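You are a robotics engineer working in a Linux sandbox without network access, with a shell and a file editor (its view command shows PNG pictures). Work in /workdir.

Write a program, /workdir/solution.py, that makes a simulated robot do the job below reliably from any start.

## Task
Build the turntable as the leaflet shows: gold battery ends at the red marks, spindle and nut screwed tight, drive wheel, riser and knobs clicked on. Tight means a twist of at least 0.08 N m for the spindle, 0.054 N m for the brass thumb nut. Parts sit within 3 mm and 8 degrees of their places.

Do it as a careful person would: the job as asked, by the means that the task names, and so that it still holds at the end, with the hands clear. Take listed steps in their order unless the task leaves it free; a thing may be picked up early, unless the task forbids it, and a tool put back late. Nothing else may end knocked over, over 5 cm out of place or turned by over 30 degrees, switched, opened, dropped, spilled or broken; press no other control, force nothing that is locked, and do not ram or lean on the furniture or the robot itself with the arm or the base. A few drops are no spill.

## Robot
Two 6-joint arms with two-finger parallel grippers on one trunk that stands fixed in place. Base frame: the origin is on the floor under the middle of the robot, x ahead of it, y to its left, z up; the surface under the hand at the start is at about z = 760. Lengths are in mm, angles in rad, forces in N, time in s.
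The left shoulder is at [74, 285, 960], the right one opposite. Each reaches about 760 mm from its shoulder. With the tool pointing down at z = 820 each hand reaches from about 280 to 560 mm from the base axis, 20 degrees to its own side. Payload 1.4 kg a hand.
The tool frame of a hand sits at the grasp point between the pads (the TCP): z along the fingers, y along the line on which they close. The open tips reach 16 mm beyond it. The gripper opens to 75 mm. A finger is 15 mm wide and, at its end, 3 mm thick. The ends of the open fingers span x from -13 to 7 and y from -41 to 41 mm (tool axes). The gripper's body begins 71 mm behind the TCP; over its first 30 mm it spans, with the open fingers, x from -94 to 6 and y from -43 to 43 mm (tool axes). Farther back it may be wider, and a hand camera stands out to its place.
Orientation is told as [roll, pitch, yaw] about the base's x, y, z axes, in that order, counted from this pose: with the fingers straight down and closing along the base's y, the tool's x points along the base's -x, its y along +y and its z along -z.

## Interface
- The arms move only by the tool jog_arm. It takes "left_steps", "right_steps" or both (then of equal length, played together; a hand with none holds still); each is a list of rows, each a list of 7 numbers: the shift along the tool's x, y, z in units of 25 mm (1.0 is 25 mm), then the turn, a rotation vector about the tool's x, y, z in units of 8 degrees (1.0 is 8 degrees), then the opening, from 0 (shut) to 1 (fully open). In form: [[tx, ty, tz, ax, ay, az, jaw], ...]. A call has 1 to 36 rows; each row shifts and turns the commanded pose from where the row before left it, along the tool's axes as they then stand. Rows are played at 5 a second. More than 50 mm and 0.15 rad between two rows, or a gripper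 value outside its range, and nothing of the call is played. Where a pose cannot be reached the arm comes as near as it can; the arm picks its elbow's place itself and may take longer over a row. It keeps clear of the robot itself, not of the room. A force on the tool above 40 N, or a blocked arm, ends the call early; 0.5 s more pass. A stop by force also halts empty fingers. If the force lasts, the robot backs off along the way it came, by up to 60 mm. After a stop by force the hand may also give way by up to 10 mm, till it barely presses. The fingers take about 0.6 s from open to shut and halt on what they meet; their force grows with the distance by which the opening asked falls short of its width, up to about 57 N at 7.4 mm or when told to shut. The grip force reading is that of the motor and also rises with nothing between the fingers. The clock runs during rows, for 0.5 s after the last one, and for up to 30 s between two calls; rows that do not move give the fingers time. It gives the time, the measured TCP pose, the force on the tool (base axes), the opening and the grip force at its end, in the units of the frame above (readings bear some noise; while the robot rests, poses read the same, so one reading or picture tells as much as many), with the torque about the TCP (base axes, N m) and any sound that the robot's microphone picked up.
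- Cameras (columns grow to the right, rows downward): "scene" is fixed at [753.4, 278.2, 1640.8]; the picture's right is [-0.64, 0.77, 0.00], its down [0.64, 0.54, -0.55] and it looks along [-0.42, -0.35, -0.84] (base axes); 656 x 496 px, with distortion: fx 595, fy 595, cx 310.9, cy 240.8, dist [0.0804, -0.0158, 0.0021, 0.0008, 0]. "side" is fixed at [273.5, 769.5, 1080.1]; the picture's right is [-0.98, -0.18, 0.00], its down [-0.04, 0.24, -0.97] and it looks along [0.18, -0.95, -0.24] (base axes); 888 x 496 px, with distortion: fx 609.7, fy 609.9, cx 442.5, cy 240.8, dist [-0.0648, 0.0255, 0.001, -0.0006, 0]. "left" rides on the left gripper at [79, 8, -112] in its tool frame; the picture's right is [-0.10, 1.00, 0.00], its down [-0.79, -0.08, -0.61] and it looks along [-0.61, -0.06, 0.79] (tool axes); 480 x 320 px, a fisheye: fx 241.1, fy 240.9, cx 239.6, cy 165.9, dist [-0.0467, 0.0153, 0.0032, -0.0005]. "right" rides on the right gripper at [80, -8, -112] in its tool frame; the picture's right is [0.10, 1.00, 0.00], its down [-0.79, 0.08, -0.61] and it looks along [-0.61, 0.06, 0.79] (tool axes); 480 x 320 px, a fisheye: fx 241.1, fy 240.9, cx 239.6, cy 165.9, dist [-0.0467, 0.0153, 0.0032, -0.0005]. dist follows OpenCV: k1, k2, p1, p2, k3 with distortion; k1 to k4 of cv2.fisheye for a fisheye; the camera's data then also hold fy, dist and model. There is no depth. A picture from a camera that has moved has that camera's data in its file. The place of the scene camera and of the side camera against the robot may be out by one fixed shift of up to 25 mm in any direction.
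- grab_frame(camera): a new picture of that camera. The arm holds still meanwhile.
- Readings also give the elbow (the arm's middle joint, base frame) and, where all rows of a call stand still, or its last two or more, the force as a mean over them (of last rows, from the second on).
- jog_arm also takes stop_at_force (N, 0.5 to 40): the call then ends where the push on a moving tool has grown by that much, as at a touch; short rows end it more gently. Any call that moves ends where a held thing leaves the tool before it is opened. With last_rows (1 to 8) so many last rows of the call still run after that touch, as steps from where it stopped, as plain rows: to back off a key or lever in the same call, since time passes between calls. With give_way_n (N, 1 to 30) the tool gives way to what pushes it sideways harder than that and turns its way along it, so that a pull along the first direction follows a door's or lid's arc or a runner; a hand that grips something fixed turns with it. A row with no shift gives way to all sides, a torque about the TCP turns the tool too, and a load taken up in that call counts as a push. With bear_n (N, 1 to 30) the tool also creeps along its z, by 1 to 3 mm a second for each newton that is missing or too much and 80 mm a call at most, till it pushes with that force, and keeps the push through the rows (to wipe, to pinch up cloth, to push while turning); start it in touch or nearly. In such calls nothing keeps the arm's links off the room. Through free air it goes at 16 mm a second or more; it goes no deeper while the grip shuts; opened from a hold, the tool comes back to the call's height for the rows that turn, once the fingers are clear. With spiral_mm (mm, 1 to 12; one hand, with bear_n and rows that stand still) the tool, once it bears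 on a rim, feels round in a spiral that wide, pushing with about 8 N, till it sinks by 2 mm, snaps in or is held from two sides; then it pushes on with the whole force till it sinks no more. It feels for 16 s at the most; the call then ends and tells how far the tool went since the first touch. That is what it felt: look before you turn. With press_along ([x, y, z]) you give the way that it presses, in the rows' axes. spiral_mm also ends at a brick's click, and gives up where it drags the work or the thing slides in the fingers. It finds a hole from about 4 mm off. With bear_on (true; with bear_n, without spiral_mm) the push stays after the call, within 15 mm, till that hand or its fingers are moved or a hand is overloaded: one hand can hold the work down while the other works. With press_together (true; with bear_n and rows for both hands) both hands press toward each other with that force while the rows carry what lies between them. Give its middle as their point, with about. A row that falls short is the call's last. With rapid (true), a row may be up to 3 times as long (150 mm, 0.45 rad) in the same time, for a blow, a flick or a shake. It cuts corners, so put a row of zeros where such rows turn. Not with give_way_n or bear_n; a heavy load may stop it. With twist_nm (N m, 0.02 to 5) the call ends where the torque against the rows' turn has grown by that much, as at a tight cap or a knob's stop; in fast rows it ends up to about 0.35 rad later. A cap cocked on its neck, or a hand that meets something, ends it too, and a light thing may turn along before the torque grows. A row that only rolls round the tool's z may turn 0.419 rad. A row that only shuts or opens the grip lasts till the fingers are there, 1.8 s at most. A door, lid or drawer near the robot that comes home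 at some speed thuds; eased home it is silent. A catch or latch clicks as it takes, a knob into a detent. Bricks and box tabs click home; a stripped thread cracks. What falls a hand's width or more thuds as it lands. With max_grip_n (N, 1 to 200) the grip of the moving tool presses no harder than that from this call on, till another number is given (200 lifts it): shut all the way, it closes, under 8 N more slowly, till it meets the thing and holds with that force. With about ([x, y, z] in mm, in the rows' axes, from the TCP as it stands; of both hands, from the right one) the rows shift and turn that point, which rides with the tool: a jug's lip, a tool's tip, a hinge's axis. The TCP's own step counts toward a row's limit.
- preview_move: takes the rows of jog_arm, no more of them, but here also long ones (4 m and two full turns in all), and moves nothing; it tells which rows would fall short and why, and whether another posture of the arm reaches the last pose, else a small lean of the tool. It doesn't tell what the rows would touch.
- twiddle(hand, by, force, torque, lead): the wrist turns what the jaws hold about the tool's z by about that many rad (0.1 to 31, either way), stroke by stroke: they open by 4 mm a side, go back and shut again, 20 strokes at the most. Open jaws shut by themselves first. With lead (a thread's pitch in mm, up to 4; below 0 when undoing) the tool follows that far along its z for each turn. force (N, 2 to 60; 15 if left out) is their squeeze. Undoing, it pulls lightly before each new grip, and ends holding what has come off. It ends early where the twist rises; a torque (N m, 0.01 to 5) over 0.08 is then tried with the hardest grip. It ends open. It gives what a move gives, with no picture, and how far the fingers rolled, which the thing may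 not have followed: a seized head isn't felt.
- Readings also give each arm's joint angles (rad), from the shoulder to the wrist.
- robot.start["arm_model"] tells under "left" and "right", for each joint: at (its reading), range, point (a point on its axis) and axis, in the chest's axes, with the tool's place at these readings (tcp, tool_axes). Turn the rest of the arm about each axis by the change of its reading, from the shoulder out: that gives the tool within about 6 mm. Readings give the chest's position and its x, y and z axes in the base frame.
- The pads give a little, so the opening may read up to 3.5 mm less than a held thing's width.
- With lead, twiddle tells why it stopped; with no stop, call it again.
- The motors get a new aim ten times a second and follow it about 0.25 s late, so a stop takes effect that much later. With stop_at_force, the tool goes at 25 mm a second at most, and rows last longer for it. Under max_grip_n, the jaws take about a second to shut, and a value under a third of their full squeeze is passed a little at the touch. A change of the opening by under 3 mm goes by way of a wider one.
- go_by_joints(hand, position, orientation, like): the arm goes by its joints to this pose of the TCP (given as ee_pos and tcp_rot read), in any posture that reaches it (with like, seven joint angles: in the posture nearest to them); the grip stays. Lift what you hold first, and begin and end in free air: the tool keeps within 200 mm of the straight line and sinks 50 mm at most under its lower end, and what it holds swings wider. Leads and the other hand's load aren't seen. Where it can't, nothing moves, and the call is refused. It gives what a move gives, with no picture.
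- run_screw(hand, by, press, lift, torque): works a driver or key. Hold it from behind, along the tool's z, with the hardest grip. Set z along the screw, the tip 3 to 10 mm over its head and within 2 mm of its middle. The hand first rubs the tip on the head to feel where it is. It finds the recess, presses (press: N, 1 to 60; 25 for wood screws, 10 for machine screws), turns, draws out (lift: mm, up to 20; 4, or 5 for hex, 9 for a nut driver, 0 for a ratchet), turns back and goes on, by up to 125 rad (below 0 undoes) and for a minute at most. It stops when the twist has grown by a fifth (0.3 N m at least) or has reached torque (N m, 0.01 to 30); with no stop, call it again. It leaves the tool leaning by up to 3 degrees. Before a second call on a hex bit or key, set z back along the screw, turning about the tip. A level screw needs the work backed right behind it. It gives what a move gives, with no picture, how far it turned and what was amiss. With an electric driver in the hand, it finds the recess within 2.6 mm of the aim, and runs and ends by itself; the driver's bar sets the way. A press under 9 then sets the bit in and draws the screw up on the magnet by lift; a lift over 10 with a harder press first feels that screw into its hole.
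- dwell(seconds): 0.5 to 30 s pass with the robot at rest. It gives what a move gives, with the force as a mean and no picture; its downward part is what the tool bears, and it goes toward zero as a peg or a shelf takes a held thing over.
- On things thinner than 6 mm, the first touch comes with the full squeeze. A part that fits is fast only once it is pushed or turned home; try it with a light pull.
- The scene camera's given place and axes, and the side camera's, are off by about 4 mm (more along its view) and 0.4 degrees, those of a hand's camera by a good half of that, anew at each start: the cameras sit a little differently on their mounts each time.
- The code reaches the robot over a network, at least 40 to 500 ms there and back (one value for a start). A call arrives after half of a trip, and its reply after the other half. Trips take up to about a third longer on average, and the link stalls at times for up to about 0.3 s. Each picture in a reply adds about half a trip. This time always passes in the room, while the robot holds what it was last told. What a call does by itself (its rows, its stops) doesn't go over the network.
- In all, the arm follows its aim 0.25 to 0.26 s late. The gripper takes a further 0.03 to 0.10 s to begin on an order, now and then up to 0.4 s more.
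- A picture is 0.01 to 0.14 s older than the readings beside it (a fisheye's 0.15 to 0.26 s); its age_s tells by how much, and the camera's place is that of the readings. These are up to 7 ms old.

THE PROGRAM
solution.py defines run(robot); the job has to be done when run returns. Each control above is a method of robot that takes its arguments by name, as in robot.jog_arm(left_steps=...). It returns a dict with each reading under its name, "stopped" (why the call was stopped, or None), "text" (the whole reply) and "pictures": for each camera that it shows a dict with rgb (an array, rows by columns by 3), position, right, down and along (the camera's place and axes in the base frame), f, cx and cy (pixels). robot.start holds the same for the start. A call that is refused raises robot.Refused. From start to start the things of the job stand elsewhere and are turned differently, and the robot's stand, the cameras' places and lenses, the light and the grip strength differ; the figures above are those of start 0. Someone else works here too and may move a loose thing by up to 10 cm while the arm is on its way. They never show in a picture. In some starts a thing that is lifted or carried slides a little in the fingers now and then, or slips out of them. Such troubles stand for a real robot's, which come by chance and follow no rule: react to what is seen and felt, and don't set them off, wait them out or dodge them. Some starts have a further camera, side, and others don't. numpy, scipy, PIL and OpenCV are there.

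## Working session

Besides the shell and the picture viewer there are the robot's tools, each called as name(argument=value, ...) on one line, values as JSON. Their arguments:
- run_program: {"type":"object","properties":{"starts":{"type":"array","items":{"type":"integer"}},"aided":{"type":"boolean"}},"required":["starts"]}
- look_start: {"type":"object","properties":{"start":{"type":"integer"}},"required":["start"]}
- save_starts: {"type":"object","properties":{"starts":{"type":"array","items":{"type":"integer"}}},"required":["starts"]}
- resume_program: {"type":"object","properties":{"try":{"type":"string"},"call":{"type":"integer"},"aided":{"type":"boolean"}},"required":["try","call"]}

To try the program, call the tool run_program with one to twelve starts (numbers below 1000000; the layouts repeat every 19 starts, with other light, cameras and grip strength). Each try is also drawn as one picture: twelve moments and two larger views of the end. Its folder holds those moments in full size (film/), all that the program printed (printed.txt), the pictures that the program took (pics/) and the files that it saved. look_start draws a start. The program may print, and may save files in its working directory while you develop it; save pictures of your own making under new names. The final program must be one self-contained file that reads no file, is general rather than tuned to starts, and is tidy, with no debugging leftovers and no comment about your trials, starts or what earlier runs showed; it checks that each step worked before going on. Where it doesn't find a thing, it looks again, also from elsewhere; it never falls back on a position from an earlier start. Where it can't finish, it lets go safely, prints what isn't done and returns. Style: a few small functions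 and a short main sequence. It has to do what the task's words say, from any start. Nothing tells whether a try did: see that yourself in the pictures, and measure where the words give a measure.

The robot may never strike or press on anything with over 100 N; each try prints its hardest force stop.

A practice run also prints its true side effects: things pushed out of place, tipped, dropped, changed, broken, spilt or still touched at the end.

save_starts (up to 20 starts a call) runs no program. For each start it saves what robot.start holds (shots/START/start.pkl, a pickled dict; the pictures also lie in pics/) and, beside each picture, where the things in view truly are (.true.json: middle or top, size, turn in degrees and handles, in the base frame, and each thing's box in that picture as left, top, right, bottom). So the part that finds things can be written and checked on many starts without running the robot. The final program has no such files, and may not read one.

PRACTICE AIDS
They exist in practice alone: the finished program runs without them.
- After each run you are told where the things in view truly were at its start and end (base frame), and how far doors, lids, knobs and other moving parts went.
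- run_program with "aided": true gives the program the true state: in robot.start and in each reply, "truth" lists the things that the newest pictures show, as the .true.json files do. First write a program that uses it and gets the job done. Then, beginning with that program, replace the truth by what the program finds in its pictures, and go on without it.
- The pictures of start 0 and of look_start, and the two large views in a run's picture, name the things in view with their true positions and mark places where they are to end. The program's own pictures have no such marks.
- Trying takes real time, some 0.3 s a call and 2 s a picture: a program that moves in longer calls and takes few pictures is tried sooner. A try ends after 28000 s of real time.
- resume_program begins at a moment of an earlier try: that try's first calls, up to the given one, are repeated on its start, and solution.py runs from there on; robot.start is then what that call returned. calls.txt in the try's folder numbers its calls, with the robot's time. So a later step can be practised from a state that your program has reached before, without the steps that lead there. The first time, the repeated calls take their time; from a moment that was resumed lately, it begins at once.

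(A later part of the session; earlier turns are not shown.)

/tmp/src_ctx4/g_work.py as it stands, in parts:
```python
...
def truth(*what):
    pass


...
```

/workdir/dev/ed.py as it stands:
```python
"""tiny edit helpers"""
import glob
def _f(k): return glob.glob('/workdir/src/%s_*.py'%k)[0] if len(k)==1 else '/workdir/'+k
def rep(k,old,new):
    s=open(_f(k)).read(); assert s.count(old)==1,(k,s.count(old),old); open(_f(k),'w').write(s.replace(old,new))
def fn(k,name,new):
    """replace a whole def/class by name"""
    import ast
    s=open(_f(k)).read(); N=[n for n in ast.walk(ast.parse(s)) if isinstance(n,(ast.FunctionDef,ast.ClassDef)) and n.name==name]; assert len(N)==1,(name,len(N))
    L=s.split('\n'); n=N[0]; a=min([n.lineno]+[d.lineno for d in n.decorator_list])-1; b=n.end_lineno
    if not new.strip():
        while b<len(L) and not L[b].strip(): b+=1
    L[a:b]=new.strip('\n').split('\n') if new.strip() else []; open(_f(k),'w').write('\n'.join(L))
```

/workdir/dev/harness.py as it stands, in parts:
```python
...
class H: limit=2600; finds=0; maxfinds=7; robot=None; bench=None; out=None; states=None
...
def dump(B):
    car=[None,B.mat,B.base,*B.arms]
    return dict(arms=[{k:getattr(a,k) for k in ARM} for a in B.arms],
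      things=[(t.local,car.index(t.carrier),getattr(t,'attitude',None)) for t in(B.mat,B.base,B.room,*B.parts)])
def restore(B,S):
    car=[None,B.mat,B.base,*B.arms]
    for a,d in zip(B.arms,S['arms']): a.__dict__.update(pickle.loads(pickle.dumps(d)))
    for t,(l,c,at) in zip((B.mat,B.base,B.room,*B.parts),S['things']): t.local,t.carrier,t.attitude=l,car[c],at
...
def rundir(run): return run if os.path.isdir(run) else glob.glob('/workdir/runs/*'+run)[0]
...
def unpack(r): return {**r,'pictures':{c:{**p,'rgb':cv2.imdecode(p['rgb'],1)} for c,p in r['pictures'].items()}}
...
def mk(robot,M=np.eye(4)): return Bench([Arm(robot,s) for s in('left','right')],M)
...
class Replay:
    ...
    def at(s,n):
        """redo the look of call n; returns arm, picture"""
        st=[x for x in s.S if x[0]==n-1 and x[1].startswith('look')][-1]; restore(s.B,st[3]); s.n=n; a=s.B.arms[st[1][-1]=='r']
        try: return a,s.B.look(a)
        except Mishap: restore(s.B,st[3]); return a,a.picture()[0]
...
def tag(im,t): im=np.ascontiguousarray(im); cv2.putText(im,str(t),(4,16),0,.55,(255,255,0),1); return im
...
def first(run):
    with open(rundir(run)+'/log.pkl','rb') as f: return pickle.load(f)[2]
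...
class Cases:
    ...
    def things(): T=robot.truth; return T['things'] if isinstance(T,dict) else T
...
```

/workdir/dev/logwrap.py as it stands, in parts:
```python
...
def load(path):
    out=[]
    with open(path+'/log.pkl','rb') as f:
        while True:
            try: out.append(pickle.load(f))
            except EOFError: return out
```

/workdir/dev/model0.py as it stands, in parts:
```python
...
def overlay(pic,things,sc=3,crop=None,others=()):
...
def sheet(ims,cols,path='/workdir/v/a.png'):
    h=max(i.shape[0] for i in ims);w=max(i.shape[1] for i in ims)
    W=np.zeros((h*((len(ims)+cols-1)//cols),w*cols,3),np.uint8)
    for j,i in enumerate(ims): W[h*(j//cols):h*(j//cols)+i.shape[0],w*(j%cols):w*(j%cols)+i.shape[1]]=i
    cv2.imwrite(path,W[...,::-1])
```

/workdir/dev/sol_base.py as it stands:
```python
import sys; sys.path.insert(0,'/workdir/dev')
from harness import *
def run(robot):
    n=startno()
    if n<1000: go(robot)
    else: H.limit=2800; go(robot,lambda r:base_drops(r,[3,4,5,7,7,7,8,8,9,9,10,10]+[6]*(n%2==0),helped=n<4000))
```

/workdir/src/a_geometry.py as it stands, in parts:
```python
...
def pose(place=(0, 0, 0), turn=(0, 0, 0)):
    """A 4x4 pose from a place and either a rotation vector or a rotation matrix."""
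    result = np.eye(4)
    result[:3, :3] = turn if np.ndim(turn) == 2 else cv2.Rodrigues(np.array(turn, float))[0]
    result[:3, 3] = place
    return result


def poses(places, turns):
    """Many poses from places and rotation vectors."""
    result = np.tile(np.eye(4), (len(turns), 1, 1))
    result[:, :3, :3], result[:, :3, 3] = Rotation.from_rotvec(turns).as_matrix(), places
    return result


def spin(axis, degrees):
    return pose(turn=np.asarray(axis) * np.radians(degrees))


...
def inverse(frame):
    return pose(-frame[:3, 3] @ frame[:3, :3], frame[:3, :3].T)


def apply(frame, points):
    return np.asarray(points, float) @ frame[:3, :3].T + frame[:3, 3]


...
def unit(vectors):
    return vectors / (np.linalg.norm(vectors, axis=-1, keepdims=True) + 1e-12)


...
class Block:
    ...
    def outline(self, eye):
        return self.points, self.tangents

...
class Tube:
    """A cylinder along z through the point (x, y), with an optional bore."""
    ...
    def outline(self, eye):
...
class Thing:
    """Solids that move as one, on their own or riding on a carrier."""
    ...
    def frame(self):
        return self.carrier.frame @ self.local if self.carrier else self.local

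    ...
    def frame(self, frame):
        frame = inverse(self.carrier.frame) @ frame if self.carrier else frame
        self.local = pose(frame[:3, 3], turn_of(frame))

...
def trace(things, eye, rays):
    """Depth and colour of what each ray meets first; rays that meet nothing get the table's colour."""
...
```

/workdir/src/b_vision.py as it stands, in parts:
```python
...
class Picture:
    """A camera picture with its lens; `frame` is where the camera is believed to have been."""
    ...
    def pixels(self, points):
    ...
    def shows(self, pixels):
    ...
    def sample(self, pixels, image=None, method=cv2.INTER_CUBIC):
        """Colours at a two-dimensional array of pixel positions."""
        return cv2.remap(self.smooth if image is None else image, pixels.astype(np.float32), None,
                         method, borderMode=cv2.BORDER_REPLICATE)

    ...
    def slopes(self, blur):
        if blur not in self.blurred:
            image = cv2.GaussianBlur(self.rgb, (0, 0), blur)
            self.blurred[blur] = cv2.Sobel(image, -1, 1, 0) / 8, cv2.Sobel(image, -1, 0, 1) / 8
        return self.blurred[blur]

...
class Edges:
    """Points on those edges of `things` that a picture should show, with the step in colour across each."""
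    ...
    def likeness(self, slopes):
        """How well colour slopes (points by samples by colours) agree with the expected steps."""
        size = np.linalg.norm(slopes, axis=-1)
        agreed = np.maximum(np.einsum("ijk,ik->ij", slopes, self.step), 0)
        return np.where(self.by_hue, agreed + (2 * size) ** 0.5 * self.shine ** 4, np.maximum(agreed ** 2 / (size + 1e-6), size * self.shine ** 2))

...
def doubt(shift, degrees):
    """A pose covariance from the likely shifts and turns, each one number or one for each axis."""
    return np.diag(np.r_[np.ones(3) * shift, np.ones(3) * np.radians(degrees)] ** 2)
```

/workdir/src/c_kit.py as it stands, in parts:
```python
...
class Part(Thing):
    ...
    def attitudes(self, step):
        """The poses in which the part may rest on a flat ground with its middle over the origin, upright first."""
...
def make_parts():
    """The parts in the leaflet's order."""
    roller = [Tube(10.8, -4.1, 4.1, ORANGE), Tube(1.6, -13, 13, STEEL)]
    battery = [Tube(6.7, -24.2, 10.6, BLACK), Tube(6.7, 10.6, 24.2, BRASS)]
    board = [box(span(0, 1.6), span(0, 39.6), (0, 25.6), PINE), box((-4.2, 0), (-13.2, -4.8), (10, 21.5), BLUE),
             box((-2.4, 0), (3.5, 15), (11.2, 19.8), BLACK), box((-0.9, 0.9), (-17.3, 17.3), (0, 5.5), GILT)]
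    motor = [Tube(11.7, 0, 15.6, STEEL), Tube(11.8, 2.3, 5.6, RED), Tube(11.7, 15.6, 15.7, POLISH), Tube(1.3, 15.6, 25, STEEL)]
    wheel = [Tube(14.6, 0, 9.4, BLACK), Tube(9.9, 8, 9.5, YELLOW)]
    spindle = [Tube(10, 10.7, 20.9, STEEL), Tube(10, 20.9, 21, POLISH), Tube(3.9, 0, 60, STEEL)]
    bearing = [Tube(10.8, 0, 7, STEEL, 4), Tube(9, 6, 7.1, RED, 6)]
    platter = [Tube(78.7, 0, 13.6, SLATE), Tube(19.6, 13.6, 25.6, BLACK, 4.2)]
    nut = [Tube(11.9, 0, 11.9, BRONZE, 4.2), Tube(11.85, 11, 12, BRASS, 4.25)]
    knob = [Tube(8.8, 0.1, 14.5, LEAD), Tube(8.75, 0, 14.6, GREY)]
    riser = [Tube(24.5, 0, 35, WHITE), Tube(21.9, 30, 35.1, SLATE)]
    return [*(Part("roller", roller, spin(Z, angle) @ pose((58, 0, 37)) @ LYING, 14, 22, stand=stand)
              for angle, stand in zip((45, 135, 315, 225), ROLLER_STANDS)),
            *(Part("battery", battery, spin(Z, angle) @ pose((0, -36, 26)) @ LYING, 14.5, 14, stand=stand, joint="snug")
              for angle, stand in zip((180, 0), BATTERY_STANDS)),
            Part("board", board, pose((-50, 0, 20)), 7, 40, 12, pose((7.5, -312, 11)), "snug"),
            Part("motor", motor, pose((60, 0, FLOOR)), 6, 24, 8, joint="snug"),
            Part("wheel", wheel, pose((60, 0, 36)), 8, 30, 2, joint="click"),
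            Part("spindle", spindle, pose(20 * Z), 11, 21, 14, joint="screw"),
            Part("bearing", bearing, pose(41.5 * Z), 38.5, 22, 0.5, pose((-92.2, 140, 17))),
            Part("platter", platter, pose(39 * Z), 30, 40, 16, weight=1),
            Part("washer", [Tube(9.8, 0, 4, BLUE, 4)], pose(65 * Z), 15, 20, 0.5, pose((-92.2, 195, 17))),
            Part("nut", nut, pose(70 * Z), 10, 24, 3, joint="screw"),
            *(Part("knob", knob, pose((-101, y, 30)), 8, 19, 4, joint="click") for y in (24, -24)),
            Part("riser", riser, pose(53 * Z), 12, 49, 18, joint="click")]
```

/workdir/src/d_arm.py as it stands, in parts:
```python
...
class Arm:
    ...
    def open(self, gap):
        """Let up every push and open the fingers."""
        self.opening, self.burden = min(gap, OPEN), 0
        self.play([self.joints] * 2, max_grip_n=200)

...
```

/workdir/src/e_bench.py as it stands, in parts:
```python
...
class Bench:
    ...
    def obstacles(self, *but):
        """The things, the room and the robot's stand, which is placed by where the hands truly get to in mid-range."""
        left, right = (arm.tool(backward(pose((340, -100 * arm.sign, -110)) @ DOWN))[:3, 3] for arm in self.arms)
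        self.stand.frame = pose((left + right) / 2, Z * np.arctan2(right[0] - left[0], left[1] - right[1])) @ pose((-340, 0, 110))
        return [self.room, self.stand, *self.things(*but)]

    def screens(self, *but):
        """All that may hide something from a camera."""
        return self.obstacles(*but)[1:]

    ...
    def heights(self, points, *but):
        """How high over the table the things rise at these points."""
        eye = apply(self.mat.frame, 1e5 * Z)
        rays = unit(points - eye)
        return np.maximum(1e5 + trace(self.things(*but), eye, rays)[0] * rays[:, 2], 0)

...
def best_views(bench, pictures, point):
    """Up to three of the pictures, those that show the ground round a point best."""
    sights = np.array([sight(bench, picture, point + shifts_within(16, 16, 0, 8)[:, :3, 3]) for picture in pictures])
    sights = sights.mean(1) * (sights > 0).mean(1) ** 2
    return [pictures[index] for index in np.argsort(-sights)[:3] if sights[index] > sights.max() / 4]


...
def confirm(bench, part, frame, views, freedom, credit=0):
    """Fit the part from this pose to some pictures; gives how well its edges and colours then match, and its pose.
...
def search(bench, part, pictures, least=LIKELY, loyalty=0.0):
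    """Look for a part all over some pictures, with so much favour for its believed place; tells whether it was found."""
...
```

```bash
cd /workdir; for s in 3002 3003 3013 3015; do echo == $s; grep "CASE\|MISHAP\|GAVE\|PLAN" runs/027_start$s/notes.txt | grep -v "dev drop" | sed 's/MISHAP in //; s/ t=[0-9]*//; s/PLAN [a-z]* [0-9]* //; s/  */ /g' | awk '/CASE/{printf "\n"} {printf "%s | ", $0}' | cut -c1-330 | tail -n +2; echo; done
```

```text
== 3002
#142 CASE roller [-23.8,-14.4,30.] tilt 90 1.36 | #142 left (11, 44) base (11, 45) | #171 right (0, 0) mat (0, 90) | #188 left (15, -90) base (15, 0) | #207 set_down it has slipped | 
#220 CASE battery [-2.9,57.7,26.] tilt 90 1.15 | #220 left (17, 13) base (20, 0) | #247 right (10, 0) base (10, 0) | #261 set_down it has slipped | 
#274 CASE battery [5.2,-66.2,26.] tilt 90 1.22 | #274 right (28, -2) base (25, 0) | #300 right (10, 0) base (10, 0) | #318 set_down it has slipped | 
#333 CASE board [-66.7,25.4,27.] tilt 116 1.26 | #333 plan_leg no hand can take it to its place | 
#349 CASE board [-66.9,26.,27.] tilt 116 1.22 | #349 plan_leg no hand can take it to its place | 
#364 CASE board [-66.8,26.,27.] tilt 116 1.16 | #364 plan_leg no hand can take it to its place | 
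#378 CASE board [-66.8,25.8,27.] tilt 116 1.21 | #378 plan_leg no hand can take it to its place | #378 GAVE UP board  | #378 right (25, -30) base (25, 50) | #390 set_down it has slipped | 
#405 CASE motor [24.2,11.4,31.] tilt 0 0.86 | #405 right (32, 60) base (30, 0) | #421 set_down it has slipped | 
#436 CASE motor [-58.6,11.4,41.] tilt 8 1.08 | #436 left (21, -70) base (25, -50) | 
#471 CASE motor [-22.8,2.5,31.] tilt 90 0.95 | #471 right (11, -5) mat (4, -90) | #489 right (-36, -90) base (55, 60) | #517 right (25, 20) base (25, 30) | #530 set_down it has slipped | 
#543 CASE wheel [4.2,-49.4,31.] tilt 36 1.03 | #543 right (-20, -66) base (25, 40) | #554 set_down it has slipped | 
#570 CASE wheel [65.1,25.9,34.] tilt 125 0.94 | #570 plan_leg no hand can take it to its place | 
#586 CASE wheel [65.,25.8,34.] tilt 125 0.97 | #586 plan_leg no hand can take it to its place | 
#602 CASE wheel [65.,26.,34.] tilt 125 0.98 | #602 plan_leg no hand can take it to its place | 
#618 CASE wheel [65.,25.7,34.] tilt 125 1.01 | #618 plan_leg no hand can take it to its place | #618 GAVE UP wheel  | #618 right (15, -60) base (15, 40) | #634 set_down it has slipped | 
#647 CASE spindle [18.3,-72.4,49.] tilt 0 0.85 | #647 right (15, 10) base (15, 20) | #665 set_down it has slipped | 
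#679 CASE spindle [3.2,-15.3,27.] tilt 99 0.55 | #679 right (34, 23) mat (21, -90) | #692 right (-39, -90) base (60, 0) | #722 left (15, -40) base (15, -40) | #824 left (15, -100) base (15, -40) | #842 set_down it has slipped | 
#856 CASE bearing [-0.8,-73.5,22.] tilt 0 0.92 | #856 right (20, 90) base (20, 40) | #868 set_down it has slipped | 
#883 CASE bearing [31.8,-21.6,29.] tilt 90 0.85 | #883 plan_leg no hand can take it to its place | 
#897 CASE bearing [31.8,-21.6,29.] tilt 90 0.79 | #897 plan_leg no hand can take it to its place | 
#915 CASE bearing [32.,-21.4,29.] tilt 90 0.85 | #915 plan_leg no hand can take it to its place | 
#931 CASE bearing [31.8,-21.6,29.] tilt 90 0.87 | #931 plan_leg no hand can take it to its place | #931 GAVE UP bearing  | 

== 3003
#145 CASE roller [39.9,-17.7,29.] tilt 44 1.38 | #145 left (7, -94) base (50, 45) | #224 right (0, 0) mat (0, 45) | #239 left (0, -135) base (0, 0) | #251 set_down it has slipped | 
#264 CASE battery [25.,126.7,16.] tilt 90 1.23 | #264 left (-2, -82) mat (0, -45) | #282 left (5, 45) base (5, -1) | #313 right (10, 0) base (10, 0) | #332 set_down it has slipped | 
#348 CASE battery [-64.9,-19.1,35.] tilt 93 1.21 | #348 left (14, 0) base (10, 0) | #369 right (10, 0) base (10, 0) | #397 left (6, -92) base (-10, 70) | #410 set_down it has slipped | 
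#423 CASE motor [86.1,82.,21.] tilt 0 1.25 | #423 left (15, -10) base (15, -30) | #441 set_down it has slipped | 
#455 CASE motor [34.1,-66.4,31.] tilt 90 0.94 | #455 left (13, -99) mat (9, 90) | #472 left (-36, 90) base (55, -40) | 
#507 CASE motor [-8.,20.6,37.] tilt 42 0.90 | #507 left (26, -76) base (-20, -130) | #538 left (25, -50) base (25, -30) | #553 set_down it has slipped | 
#566 CASE wheel [55.9,18.6,33.] tilt 49 1.13 | #566 left (26, -84) base (-25, 70) | #581 set_down it has slipped | 
#594 CASE wheel [-2.3,74.3,30.] tilt 28 1.18 | #594 left (-12, -70) base (20, 0) | #625 right (15, -60) base (15, 40) | #638 set_down it has slipped | 
#651 CASE spindle [11.9,-37.,37.] tilt 88 0.76 | #651 left (44, -93) mat (-45, 110) | #665 left (-5, -30) base (-5, 60) | #683 set_down it has slipped | 
#701 CASE spindle [25.,-48.4,34.] tilt 73 0.62 | #701 left (-20, -85) mat (24, -90) | #716 left (-39, 90) base (60, 0) | #733 left (0, -120) base (0, -120) | #845 left (0, -20) base (0, -120) | #857 set_down it has slipped | 
#873 CASE bearing [-64.3,-25.7,29.] tilt 90 0.84 | #873 plan_leg no hand can take it to its place | 
#889 CASE bearing [-64.1,-25.7,29.] tilt 90 0.83 | #889 plan_leg no hand can take it to its place | 
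#905 CASE bearing [-64.3,-25.8,29.] tilt 90 0.86 | #905 plan_leg no hand can take it to its place | 
#918 CASE bearing [-64.4,-25.6,29.] tilt 90 0.90 | #918 plan_leg no hand can take it to its place | #918 GAVE UP bearing  | 

== 3013
#141 CASE roller [21.7,-56.7,29.] tilt 136 1.40 | #141 left (16, 30) base (-31, -135) | #160 right (0, 0) mat (0, 135) | #173 left (5, -45) base (5, 0) | #189 set_down it has slipped | 
#202 CASE battery [-8.8,121.1,16.] tilt 90 1.23 | #202 left (-1, -83) mat (0, 0) | #216 left (15, -90) base (15, 0) | #236 left (11, 0) base (5, 0) | #248 set_down it has slipped | 
#261 CASE battery [-5.2,-46.6,26.] tilt 90 1.27 | #261 left (16, 43) base (15, 0) | #291 right (25, 0) base (25, 0) | #331 left (15, -70) base (15, -30) | #347 set_down it has slipped | 
#362 CASE motor [-33.1,9.3,29.] tilt 138 0.80 | #362 plan_leg no hand can take it to its place | 
#374 CASE motor [-33.2,9.6,29.] tilt 138 0.85 | #374 plan_leg no hand can take it to its place | 
#386 CASE motor [-32.7,8.7,29.] tilt 138 0.80 | #386 plan_leg no hand can take it to its place | 
#398 CASE motor [-32.6,8.6,29.] tilt 138 0.80 | #398 plan_leg no hand can take it to its place | #398 GAVE UP motor  | #398 left (25, -50) base (25, -20) | #414 set_down it has slipped | 
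#429 CASE wheel [-17.9,-64.7,24.] tilt 180 1.00 | #429 plan_leg no hand can take it to its place | 
#441 CASE wheel [-18.,-64.4,24.] tilt 180 0.92 | #441 plan_leg no hand can take it to its place | 
#453 CASE wheel [-17.8,-64.6,24.] tilt 180 0.92 | #453 plan_leg no hand can take it to its place | 
#465 CASE wheel [-18.,-64.1,24.] tilt 180 0.92 | #465 plan_leg no hand can take it to its place | #465 GAVE UP wheel  | #465 left (40, -50) base (40, -60) | 
#502 CASE spindle [125.4,-81.1,8.] tilt 98 0.64 | #502 plan_leg no hand can take it to its place | 
#518 CASE spindle [125.2,-81.6,8.] tilt 98 0.70 | #518 plan_leg no hand can take it to its place | 
#534 CASE spindle [124.9,-82.4,8.] tilt 98 0.70 | #534 plan_leg no hand can take it to its place | 
#550 CASE spindle [124.9,-82.4,8.] tilt 98 0.67 | #550 plan_leg no hand can take it to its place | #550 GAVE UP spindle  | 

== 3015
#231 CASE roller [-34.9,-4.2,30.] tilt 90 1.42 | #231 left (-11, 10) base (-5, 45) | #258 left (0, 0) mat (0, 90) | #272 left (0, -90) base (0, 0) | #287 set_down it has slipped | 
#300 CASE battery [-11.9,-14.,26.] tilt 90 1.20 | #300 left (0, 34) mat (0, 45) | #314 left (10, -45) base (10, 0) | #343 left (0, 0) base (0, 0) | #361 set_down it has slipped | 
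#374 CASE battery [-36.8,2.4,32.] tilt 106 1.15 | #374 left (12, 5) base (20, 0) | #398 right (20, 0) base (20, 0) | #428 left (-5, 0) base (-5, 60) | #443 set_down it has slipped | 
#456 CASE motor [28.1,-3.,31.] tilt 0 0.91 | #456 left (1, 10) base (0, -100) | #467 set_down it has slipped | 
#480 CASE motor [56.2,7.6,38.] tilt 0 0.88 | #480 left (3, -10) base (5, -50) | #493 set_down it has slipped | 
#506 CASE motor [36.3,10.7,29.] tilt 138 0.90 | #506 left (-12, 17) mat (39, -135) | #524 left (-36, -135) base (55, -70) | #551 left (0, -140) base (0, -110) | #567 set_down it has slipped | 
#580 CASE wheel [8.1,18.8,36.] tilt 4 1.11 | #580 left (8, 50) base (5, 50) | #591 set_down it has slipped | 
#604 CASE wheel [-73.9,-2.,30.] tilt 29 1.25 | #604 left (7, -1) base (40, 40) | #628 left (-5, -150) base (-5, -110) | #647 set_down it has slipped | 
#660 CASE spindle [-48.5,24.3,31.] tilt 87 0.71 | #660 left (3, 69) mat (-13, 90) | #671 left (4, 0) mat (4, 0) | #686 left (54, 0) base (-45, 90) | #702 set_down there is no room to set it down | 
#715 CASE spindle [46.9,17.,27.] tilt 98 0.69 | #715 left (35, 22) mat (26, -90) | #727 right (-39, -90) base (60, 0) | #761 left (-5, 50) base (-5, 50) | #835 left (-5, 0) base (-5, -110) | #848 set_down it has slipped | 
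#861 CASE bearing [-11.2,64.8,22.] tilt 0 0.92 | #861 left (13, -100) base (15, 50) | #869 grasp the fingers missed it | 
#883 CASE bearing [-14.5,64.8,22.] tilt 0 0.94 | #883 left (27, -80) base (25, 47) | #898 set_down it has slipped | 
#911 CASE bearing [25.6,63.2,29.] tilt 90 0.87 | #911 plan_leg no hand can take it to its place | 
#923 CASE bearing [25.8,63.7,29.] tilt 90 0.84 | #923 plan_leg no hand can take it to its place | 
#935 CASE bearing [25.7,63.1,29.] tilt 90 0.84 | #935 plan_leg no hand can take it to its place | 
#947 CASE bearing [25.4,63.5,29.] tilt 90 0.85 | #947 plan_leg no hand can take it to its place | #947 GAVE UP bearing  | 
```

```bash
cd /workdir/dev; cat > t87.py <<'EOF'
"""cases with exact truth from base_drops runs -> /tmp/dc_<run>.pkl"""
from harness import *
def records(f):
    with open(f,'rb') as h:
        while True:
            try: yield pickle.load(h)
            except EOFError: return
for run in sys.argv[1:]:
    R=Replay(run); H.out=open(os.devnull,'w'); out=[]; last=None
    lines=open(rundir(run)+'/notes.txt').read().split('\n'); looks=[int(l.split()[0][1:]) for l in lines if '  look ' in l and 'MISHAP' not in l]
    for n0,n1,i,t,F in records(rundir(run)+'/truth.pkl'):
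        if not t or last and last[0]==i and np.linalg.norm(t[0]-last[1])<2: continue
        last=i,t[0]; P=[]
        for n in looks:
            if n0<n<=n1: p=R.at(n)[1]; P.append((R.L[n][2],p.frame,np.packbits(p.blind)))
        st=[x for x in R.S if x[0]==n1][-1][3]; out.append((run,n1,i,st,P,t,F))
    pickle.dump(out,open('/tmp/dc_%s.pkl'%run,'wb')); print(run,len(out))
EOF
(python t87.py 027_start3002 027_start3003 & python t87.py 027_start3013 027_start3015; wait)
cat > dc.py <<'EOF'
"""drop cases"""
from harness import *
H.out=open(os.devnull,'w')
def pic(x):
    p=Picture(list(unpack(x[0])['pictures'].values())[0]); p.frame=x[1]; p.blind=np.unpackbits(x[2]).reshape(320,480); return p
def allcases(): return [c for f in sorted(glob.glob('/tmp/dc_*.pkl')) for c in pickle.load(open(f,'rb'))]
_B={}
def case(c):
    run,n,i,st,P,t,F=c
    if run not in _B:
        class R: start=first(run); n=0
        _B[run]=mk(R); H.robot=R
    B=_B[run]; restore(B,st); B.obstacles(); return B,B.parts[i],[pic(x) for x in P],F
def crop(p,c,things,others,half=34,sc=3):
    u=np.clip(p.pixels(c).round().astype(int),half,(480-half,320-half)); box=(u[0]-half,u[1]-half,u[0]+half,u[1]+half)
    if things: return overlay(p,things,sc,box,others)
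    return cv2.resize(p.rgb[box[1]:box[3],box[0]:box[2]],None,fx=sc,fy=sc,interpolation=cv2.INTER_CUBIC).clip(0,255).astype(np.uint8)
def err(part,F,G):
    c=F[:3,2]@G[:3,2]; c=abs(c) if part.name in('roller','washer','bearing','knob') else c
    return np.linalg.norm(apply(F,part.middle)-apply(G,part.middle)),np.degrees(np.arccos(np.clip(c,-1,1)))
def pmap(f,L):
    import multiprocessing as mp
    with mp.get_context('fork').Pool(2) as p: return p.map(f,L,1)
if __name__=='__main__':
    ims=[]
    for k,c in enumerate(allcases()):
        B,part,P,F=case(c); m=apply(F,part.middle)
        if part.name in('roller','battery'): continue
        ims+=[tag(crop(P[-2],m,[],[]),'%d %s %d'%(k,part.name,c[5][1])),crop(P[-1],m,[Thing('',part.solids,F)],B.screens(part))]
    sheet(ims,10)
EOF
python dc.py
```

```text
027_start3013 6
027_start3015 13
027_start3002 13
027_start3003 11
```

View /workdir/v/a.png

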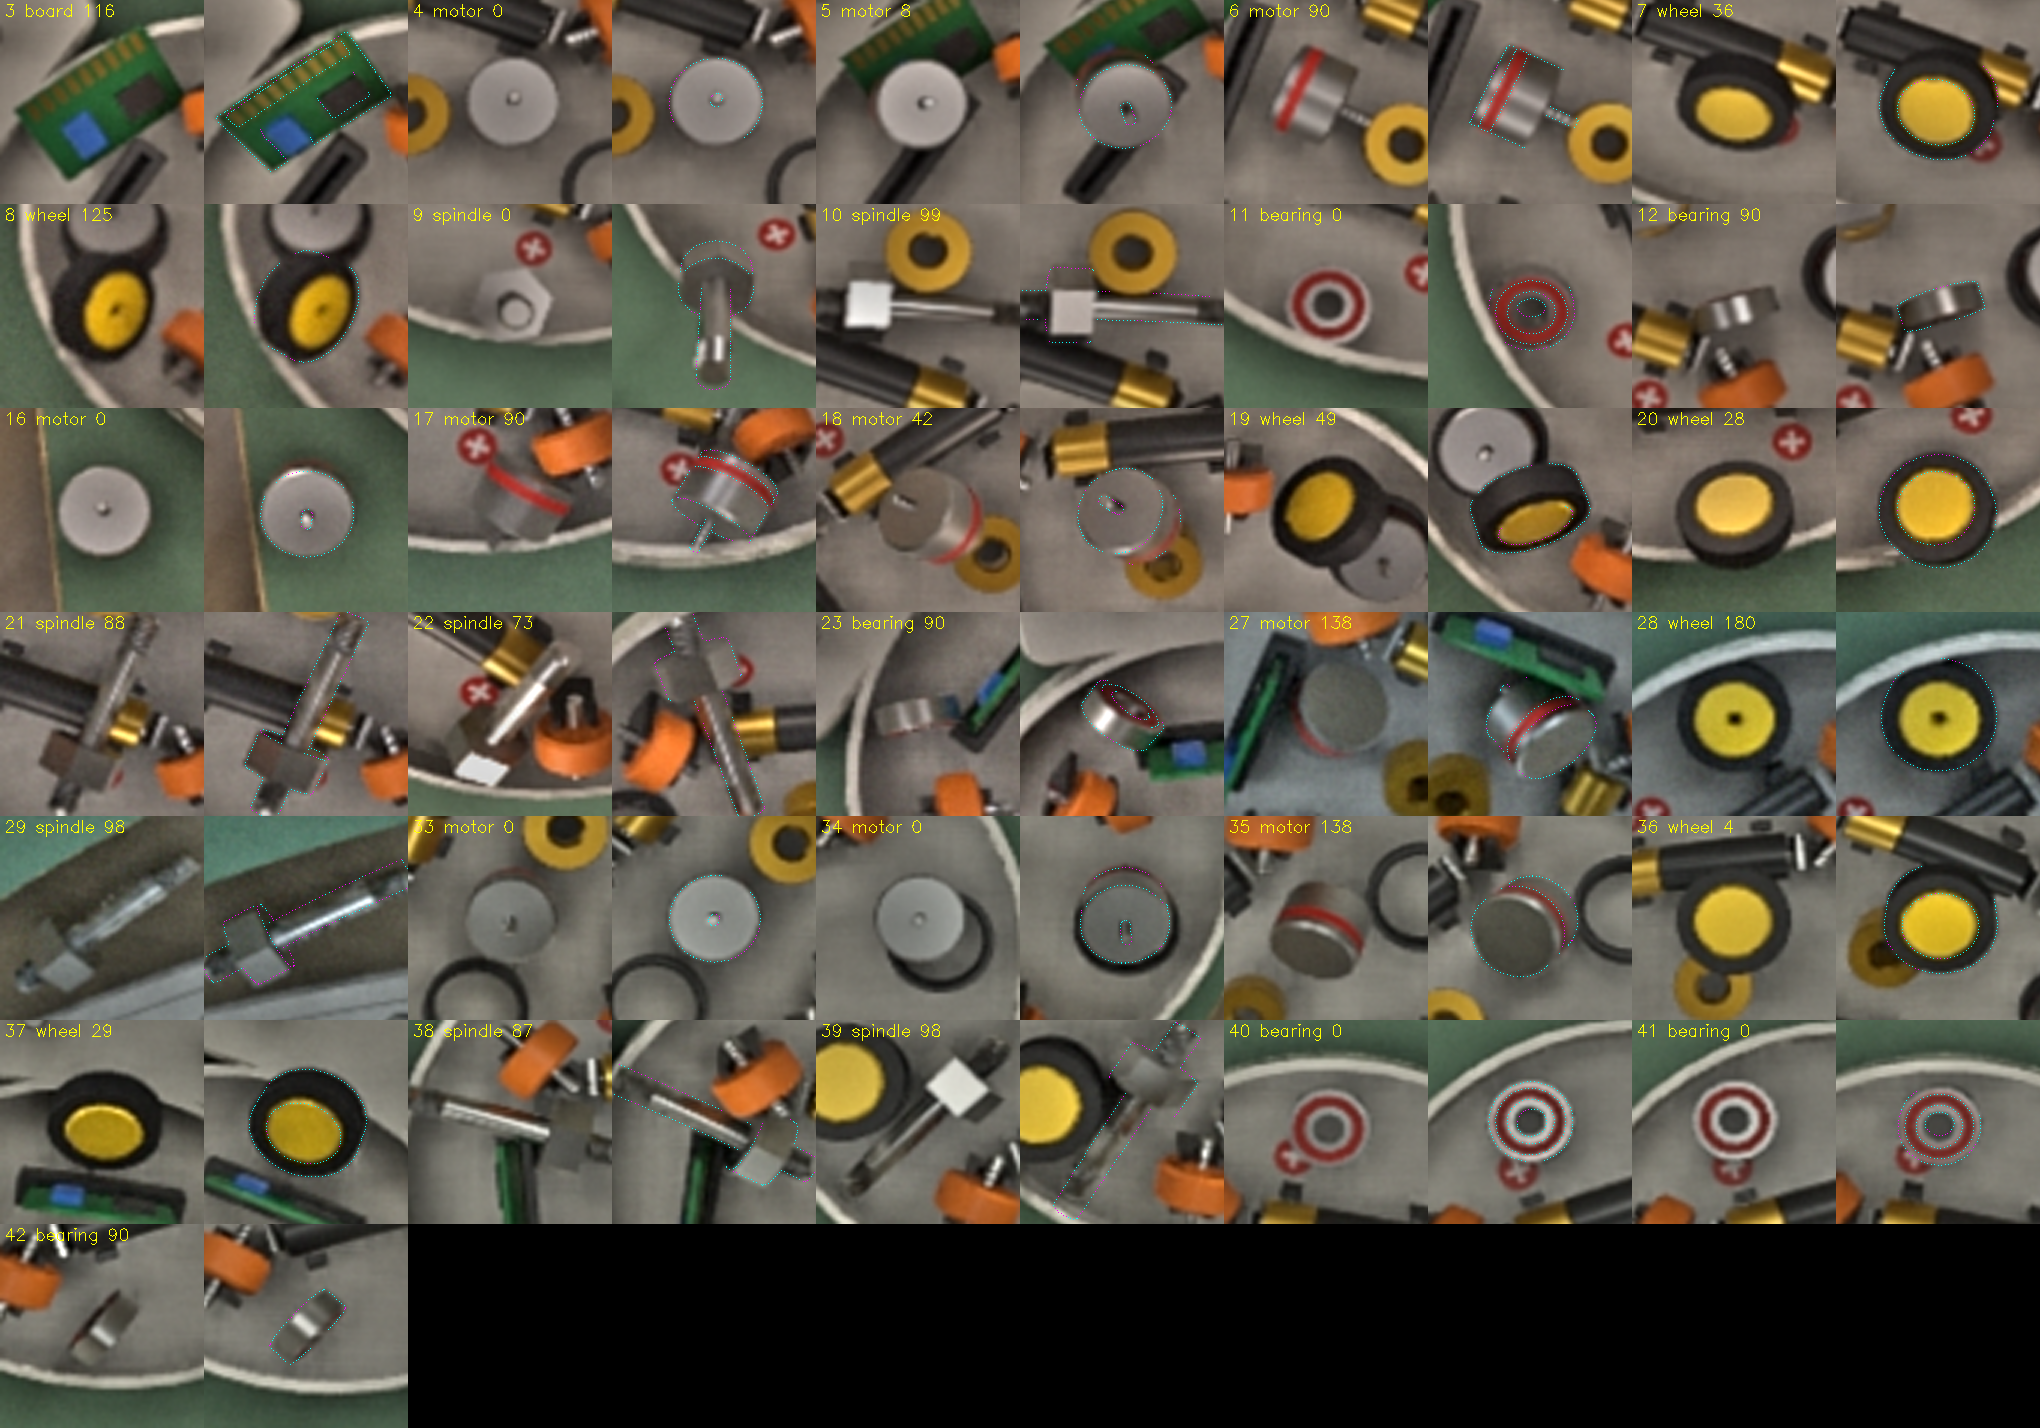

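```bash
cd /workdir/dev; cat > t88.py <<'EOF'
"""search benchmark on drop cases"""
from dc import *
C=allcases()
def one(k):
    c=C[k]; s='%2d %-7s %3d'%(k,make_parts()[c[2]].name,c[5][1]); oks=[]
    for sl in(slice(0,2),slice(0,-2),slice(-2,None)):
        B,part,P,F=case(c); P=P[sl]; t=time.process_time(); H.conf.clear(); ok=search(B,part,P,0.0)
        m=[x[0] for x in H.conf if np.allclose(x[1],part.frame,atol=1e-3)]+[0]; e=err(part,part.frame,F); V=best_views(B,P,apply(F,part.middle))
        oks.append(e[0]<3 and e[1]<13); s+=' | %s %.2f/%.2f %3.0f %3.0f %2.0fs'%('ok' if oks[-1] else '--',m[0],confirm(B,part,F,V,doubt(.5,1))[0],*e,time.process_time()-t)
    return s,oks
R=pmap(one,[int(a) for a in sys.argv[1:]] or range(len(C)))
for s,o in R:
    if not all(o) or len(R)<10: print(s)
print(np.sum([o for s,o in R],0),len(R))
EOF
time python t88.py
```

```text
 4 motor     0 | -- 0.65/0.00  59  89  3s | -- 0.76/0.91  37 139  3s | ok 0.81/0.85   1   2  6s
 5 motor     8 | -- 0.77/0.91  10   8  3s | -- 0.70/0.91  10   8  3s | -- 0.90/1.05   9   8  1s
 7 wheel    36 | ok 0.00/0.00   0   0  0s | -- 0.84/1.10   7  37  1s | -- 0.90/0.99   7  37  1s
 8 wheel   125 | -- 0.59/0.00  71  57  1s | -- 0.29/0.94  10 123  1s | -- 0.54/0.93  10 123  1s
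 9 spindle   0 | -- 0.61/0.80   8   0  2s | -- 0.56/0.84   8   0  2s | -- 0.60/0.82 299 125  2s
10 spindle  99 | -- 0.64/0.78  81 101  3s | -- 0.64/0.78  81 101  3s | -- 0.64/0.61  58 104  4s
12 bearing  90 | -- 0.47/0.00  97  89  1s | -- 0.79/0.84  87  89  1s | -- 0.75/0.80  97  89  1s
13 roller   44 | -- 0.26/0.00 199  58  4s | ok 1.27/1.29   1   6  1s | ok 1.38/1.35   1   3  1s
15 battery  93 | -- 1.14/1.15  10   1  1s | ok 1.17/1.18   0   1  2s | -- 0.77/1.11   9   1  1s
17 motor    90 | -- 0.59/0.89 318  91  2s | -- 0.87/0.93 115 127  3s | -- 0.77/0.91  92  91  3s
18 motor    42 | -- 0.62/0.75  22  44  2s | -- 0.62/0.75  22  44  2s | -- 0.68/0.90   8 177  3s
19 wheel    49 | -- 1.07/1.15   7  31  0s | -- 0.81/1.18   9  51  1s | -- 0.61/1.09   9  51  0s
20 wheel    28 | -- 0.78/0.98   7  27  0s | -- 0.88/1.06   7  27  0s | -- 0.82/1.13   7  27  0s
21 spindle  88 | -- 0.56/0.62 331 102  2s | -- 0.63/0.69  24 104  2s | -- 0.64/0.77  28  89  3s
22 spindle  73 | -- 0.62/0.62  12  69  2s | -- 0.52/0.62 223  74  3s | -- 0.64/0.68  96  27  2s
23 bearing  90 | -- 0.55/0.77 138  89  1s | -- 0.61/0.79  77  89  1s | -- 0.73/0.87 331  71  1s
24 roller  136 | -- 0.91/1.39   4  44  1s | ok 1.35/1.40   1   1  1s | ok 1.35/1.36   1   1  1s
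26 battery  90 | -- 0.70/1.21 168  43  1s | ok 1.20/1.22   1   1  1s | ok 1.21/1.25   1   1  1s
27 motor   138 | ok 0.84/0.86   1   3  3s | -- 0.58/0.88  10  96  3s | -- 0.58/0.79  67   7  3s
28 wheel   180 | -- 1.12/1.00   1 179  0s | -- 1.15/1.00   1 179  0s | -- 1.18/0.99   1 179  0s
29 spindle  98 | -- 0.62/0.65   3   2  2s | -- 0.64/0.62  84 160  2s | ok 0.59/0.65   3   2  1s
32 battery 106 | -- 0.98/1.15   6  16  1s | -- 0.75/1.13  18  16  2s | ok 1.11/1.10   0   1  1s
33 motor     0 | ok 0.79/0.80   1   1  3s | -- 0.55/0.88  32   1  3s | ok 0.81/0.88   1   1  3s
34 motor     0 | -- 0.71/0.91   7   2  3s | -- 0.55/0.92   7   2  3s | -- 0.74/0.90   6   2  3s
35 motor   138 | ok 0.94/0.94   1   2  3s | -- 0.47/0.94  24 139  4s | ok 0.90/0.87   1   2  3s
37 wheel    29 | -- 1.05/1.18   7  33  0s | -- 1.03/1.24   6  33  1s | -- 0.92/1.21   6  33  0s
38 spindle  87 | -- 0.54/0.72  29  87  2s | -- 0.63/0.74 362  47  2s | -- 0.63/0.67 106  67  3s
39 spindle  98 | -- 0.57/0.66   6 168  3s | -- 0.60/0.64  98 114  3s | -- 0.55/0.62 192  91  3s
42 bearing  90 | -- 0.63/0.82 265  90  1s | -- 0.73/0.84 150  90  1s | -- 0.52/0.86  80  90  1s
[18 18 22] 43
real	2m0.046s
user	3m56.729s
sys	0m0.725s
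```

```bash
cd /workdir/dev; rm -rf /tmp/src_ctx9; cp -r ../src /tmp/src_ctx9; python - <<'EOF'
from ed import *
rep('c','Tube(9.9, 8, 9.5, YELLOW)','Tube(9.9, -0.1, 9.5, YELLOW)')
rep('c','Tube(9, 6, 7.1, RED, 6)','Tube(9, -0.1, 7.1, RED, 6)')
EOF
cat > p1.py <<'EOF'
from dc import *
STEP=1.5
def tilts_of(part):
    flat=sorted({round(np.degrees(np.arctan2(a[0,2],a[2,2])))%360 for a in part.attitudes(360)}|{360 if part.name=='board' else 180})
    st=max(6,170/part.size)
    T=np.concatenate([np.linspace(a,b,int((b-a)/st+1.5),endpoint=False) for a,b in zip(flat,flat[1:])]+[[flat[-1]]])
    return np.r_[-st,T,T[-1]+st],st
def resting(bench,part,place,reach):
    T,st=tilts_of(part); n,m=int(reach/STEP),int(part.size/STEP)+1
    turns=[spin(Y,t)@pose(-part.middle) for t in T]; under=[]
    cells=np.argwhere(np.ones((2*m+1,2*m+1)))
    rays=unit(np.c_[(cells-m)*STEP,np.full(len(cells),1e4)])
    for turn in turns:
        d=1e4-trace([Thing('',part.solids,turn)],-1e4*Z,rays)[0]*rays[:,2]; k=np.flatnonzero(np.isfinite(d)&((cells%2==0).all(1)|(d==d.max())))
        d[d==d.max()]=-apply(turn,part.points)[:,2].min()
        under.append([(*cells[i],np.float32(d[i])) for i in k])
    g=(np.argwhere(np.ones((2*(n+m)+1,)*2))-n-m)*STEP; g=np.c_[g,0*g[:,0]]
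    inside=np.hypot(*(np.indices((2*n+1,)*2)-n))<=n
    for az in np.linspace(0,360,int(360/st),endpoint=False):
        A=bench.mat.frame@pose(place*(1,1,0))@spin(Z,az)
        ground=np.float32(bench.heights(apply(A,g),part).reshape(2*(n+m)+1,-1))
        Hh=np.array([functools.reduce(np.maximum,(ground[i:i+2*n+1,j:j+2*n+1]+d for i,j,d in U)) for U in under])
        for i in range(1,len(T)-1):
            if az and part.name!='board' and T[i] in(0,180): continue
            ok=(Hh[i]<=np.minimum(Hh[i-1],Hh[i+1])+.2)&inside
            if ok.any(): yield A@poses(np.c_[(np.argwhere(ok)-n)*STEP,Hh[i][ok]],np.zeros((ok.sum(),3)))@turns[i]
def test(k):
    B,part,P,F=case(C[k]); t=time.process_time(); G=list(resting(B,part,apply(inverse(B.mat.frame),B.base.frame[:3,3]),90)); t=time.process_time()-t
    A=np.vstack(G); ends=np.array([part.middle+part.size*Z,part.middle-part.size*Z]); d=np.linalg.norm((A[:,:3,:3]@ends.T)+A[:,:3,3:]-apply(F,ends).T,axis=1).max(1); j=d.argmin()
    return '%d %s %d groups %d poses %.1fs err %.1f %.0f dz %.1f'%(k,part.name,len(G),len(A),t,*err(part,A[j],F),apply(A[j]-F,part.middle)[2])
if __name__=='__main__':
    C=allcases(); print('\n'.join(pmap(test,[3,4,5,6,7,8,9,10,12,13,15,17,18,19,20,21,22,27,32,34,37,38,39])))
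EOF
time python p1.py
```

```text
3 board 2597 groups 6795851 poses 5.0s err 0.3 3 dz -0.0
4 motor 722 groups 1852442 poses 1.8s err 1.0 2 dz 0.9
5 motor 722 groups 1852233 poses 1.4s err 0.6 1 dz 0.5
6 motor 722 groups 1852736 poses 1.4s err 0.4 5 dz 0.1
7 wheel 514 groups 1366101 poses 1.3s err 0.6 6 dz 0.3
8 wheel 514 groups 1366665 poses 1.3s err 2.6 5 dz 1.0
9 spindle 1922 groups 3028318 poses 2.8s err 0.7 0 dz 0.4
10 spindle 1922 groups 3028034 poses 2.8s err 3.1 5 dz 2.9
12 bearing 290 groups 813501 poses 0.6s err 1.5 10 dz 1.2
13 roller 461 groups 1468225 poses 0.8s err 0.7 1 dz 0.7
15 battery 1433 groups 2629125 poses 2.1s err 0.9 6 dz 0.2
17 motor 722 groups 1830530 poses 1.2s err 0.7 1 dz 0.1
18 motor 722 groups 1830695 poses 1.2s err 0.6 3 dz -0.5
19 wheel 514 groups 1381598 poses 1.1s err 1.7 3 dz 0.8
20 wheel 514 groups 1381753 poses 1.1s err 0.8 6 dz 0.2
21 spindle 1922 groups 3004847 poses 2.6s err 0.5 3 dz 0.1
22 spindle 1922 groups 3004537 poses 2.7s err 0.4 4 dz 0.1
27 motor 722 groups 1830409 poses 1.4s err 0.7 1 dz 0.5
32 battery 1433 groups 2629376 poses 2.7s err 0.5 4 dz -0.4
34 motor 722 groups 1830678 poses 1.3s err 1.0 2 dz -0.6
37 wheel 514 groups 1381683 poses 1.2s err 1.4 2 dz 0.6
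38 spindle 1922 groups 3004700 poses 2.9s err 0.5 3 dz 0.4
39 spindle 1922 groups 3004869 poses 3.1s err 4.1 4 dz 0.6
real	0m34.333s
user	0m59.142s
sys	0m6.917s
```

```bash
cd /workdir/dev; cat > p2.py <<'EOF'
from p1 import *
def known_field(p,things):
    eye=p.frame[:3,3]; pts=[]
    for t in things:
        for s in t.solids:
            a,b=s.outline(apply(inverse(t.frame),eye)); pts.append(apply(t.frame,np.stack([a,a+.1*b],1)))
    pts=np.vstack(pts); px=p.pixels(pts); k=p.shows(px[:,0]); pts,px=pts[k],px[k]
    k=p.trace(things,pts[:,0])[0]>np.linalg.norm(pts[:,0]-eye,axis=1)-.3; px=px[k]
    d=(px[:,1]-px[:,0])*10; n=unit(d[:,::-1]*(-1,1)); M=np.zeros((320,480,4),np.float32)
    np.add.at(M,tuple(np.rint(px[:,0,::-1]).astype(int).T),np.linalg.norm(d,axis=1)[:,None]*(n[:,:,None]*n[:,None]).reshape(-1,4))
    M=cv2.GaussianBlur(M,(0,0),1.5)*3.76*2; return M/np.maximum(M[...,:1]+M[...,3:],1)
def damp(p,things,blur,w=.9):
    q=copy.copy(p); gx,gy=p.slopes(blur); M=w*known_field(p,things)[...,None]
    q.blurred={blur:(gx-M[:,:,0]*gx-M[:,:,1]*gy,gy-M[:,:,2]*gx-M[:,:,3]*gy)}; return q
def sc(e,p,motions,blur,tp,k):
    if len(e.owner)<8: return np.zeros(len(motions))
    points,_,n=e.lay(); px=p.pixels((motions[:,:3,:3]@points[:,0].T).transpose(2,0,1)+motions[:,:3,3]); n=np.float32(n)[:,:,None,None]
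    gx,gy=(p.sample(px,im,cv2.INTER_LINEAR) for im in p.slopes(blur))
    s=e.likeness(gx*n[:,0]+gy*n[:,1])*p.shows(px); t=np.linalg.norm(gx*n[:,1]-gy*n[:,0],axis=-1)
    return np.array([(s/(s+a*t+b)).mean(0) if not sq else (s*s/(s*s+(a*t)**2+b*b)).mean(0) for a,b,sq in VAR]).T
VAR=[(0,6.7,0),(3,4,0),(3,3,1),(3,6,1)]
def groups(B,part,F):
    c=apply(inverse(B.mat.frame),B.base.frame[:3,3]); m=apply(inverse(B.mat.frame)@F,part.middle)
    return list(resting(B,part,c if np.hypot(*(m-c)[:2])<88 else (c+m)/2,90))
def test(k):
    B,part,P,F=case(C[k]); G=groups(B,part,F); floor=Thing('',[box((-500,500),(-500,500),(-9,0),WHITE)],B.base.frame); V=P[-2:]
    S={}; D=[damp(p,B.things(part),1.2) for p in V]
    for g in G:
        r=g[len(g)//2]; E=[Edges(p,[Thing('',part.solids,r)],[floor],4) for p in V]
        for d in(0,1):
            x=[sc(e,(p,q)[d],g@inverse(r),1.2,0,0) for e,p,q in zip(E,V,D)]
            S.setdefault(d,[]).append(np.float32(sum(y if y.ndim==2 else np.zeros((len(g),len(VAR))) for y in x)/2))
    S=np.hstack([np.vstack(S[0]),np.vstack(S[1])]); A=np.vstack([np.float32(g[:,:3]) for g in G]); cos=A[:,:3,2]@F[:3,2]; cos=abs(cos) if part.name in('roller','wheel','bearing') else cos
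    dist=np.linalg.norm(A[:,:3,:3]@part.middle+A[:,:3,3]-apply(F,part.middle),axis=1); near=(dist<4.5)&(cos>.95); far=(dist>6)|(cos<.9)
    return '%2d %-7s '%(k,part.name)+' | '.join('%.2f %.2f'%(S[near,i].max(),S[far,i].max()) for i in range(S.shape[1])),S[near].max(0)/S[far].max(0)
if __name__=='__main__':
    C=allcases(); R=pmap(test,[4,5,6,8,9,10,12,17,18,21,22,23,27,29,33,34,38,39,42]); print('\n'.join(r[0] for r in R)); Q=np.array([r[1] for r in R]); print((Q>1).sum(0),np.median(Q,0),Q.min(0))
EOF
time python p2.py
```

```text
 4 motor   0.66 0.79 | 0.57 0.72 | 0.72 0.91 | 0.65 0.84 | 0.65 0.79 | 0.56 0.73 | 0.71 0.88 | 0.63 0.85
 5 motor   0.72 0.77 | 0.58 0.57 | 0.68 0.68 | 0.65 0.65 | 0.64 0.61 | 0.47 0.44 | 0.56 0.49 | 0.50 0.45
 6 motor   0.71 0.76 | 0.44 0.67 | 0.48 0.85 | 0.45 0.80 | 0.69 0.69 | 0.43 0.43 | 0.47 0.52 | 0.44 0.46
 8 wheel   0.68 0.79 | 0.46 0.58 | 0.53 0.71 | 0.49 0.65 | 0.57 0.73 | 0.41 0.53 | 0.48 0.66 | 0.44 0.60
 9 spindle 0.65 0.70 | 0.44 0.51 | 0.51 0.61 | 0.47 0.52 | 0.47 0.55 | 0.30 0.40 | 0.30 0.48 | 0.24 0.40
10 spindle 0.65 0.84 | 0.46 0.69 | 0.52 0.83 | 0.48 0.81 | 0.58 0.71 | 0.42 0.50 | 0.46 0.62 | 0.41 0.51
12 bearing 0.62 0.81 | 0.35 0.59 | 0.36 0.77 | 0.32 0.67 | 0.61 0.61 | 0.35 0.51 | 0.36 0.68 | 0.31 0.56
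17 motor   0.59 0.78 | 0.36 0.61 | 0.39 0.76 | 0.36 0.72 | 0.54 0.63 | 0.34 0.41 | 0.35 0.48 | 0.32 0.42
18 motor   0.57 0.74 | 0.38 0.58 | 0.41 0.72 | 0.36 0.68 | 0.50 0.53 | 0.38 0.39 | 0.45 0.47 | 0.35 0.37
21 spindle 0.69 0.83 | 0.45 0.66 | 0.52 0.82 | 0.48 0.76 | 0.65 0.67 | 0.43 0.50 | 0.48 0.67 | 0.44 0.56
22 spindle 0.65 0.72 | 0.41 0.50 | 0.44 0.56 | 0.40 0.53 | 0.56 0.62 | 0.36 0.41 | 0.38 0.47 | 0.32 0.41
23 bearing 0.62 0.75 | 0.36 0.51 | 0.38 0.63 | 0.34 0.58 | 0.61 0.58 | 0.35 0.41 | 0.38 0.52 | 0.33 0.39
27 motor   0.58 0.68 | 0.38 0.44 | 0.41 0.49 | 0.35 0.46 | 0.53 0.54 | 0.34 0.35 | 0.35 0.39 | 0.30 0.34
29 spindle 0.60 0.82 | 0.44 0.57 | 0.51 0.69 | 0.45 0.66 | 0.60 0.72 | 0.44 0.51 | 0.51 0.65 | 0.45 0.57
33 motor   0.61 0.76 | 0.53 0.66 | 0.65 0.83 | 0.59 0.77 | 0.58 0.60 | 0.51 0.57 | 0.62 0.69 | 0.55 0.61
34 motor   0.64 0.72 | 0.52 0.57 | 0.65 0.70 | 0.57 0.65 | 0.44 0.50 | 0.32 0.38 | 0.34 0.43 | 0.28 0.35
38 spindle 0.60 0.72 | 0.36 0.49 | 0.37 0.58 | 0.34 0.51 | 0.54 0.61 | 0.33 0.42 | 0.34 0.50 | 0.30 0.44
39 spindle 0.55 0.76 | 0.37 0.56 | 0.42 0.69 | 0.37 0.63 | 0.53 0.60 | 0.34 0.44 | 0.36 0.56 | 0.31 0.46
42 bearing 0.55 0.73 | 0.37 0.46 | 0.42 0.53 | 0.35 0.47 | 0.55 0.64 | 0.37 0.38 | 0.42 0.45 | 0.35 0.34
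[0 1 1 0 2 1 1 2] [0.83 0.77 0.74 0.69 0.89 0.85 0.79 0.8 ] [0.72 0.6  0.47 0.47 0.79 0.69 0.54 0.57]
real	7m27.391s
user	14m36.202s
sys	0m9.307s
```

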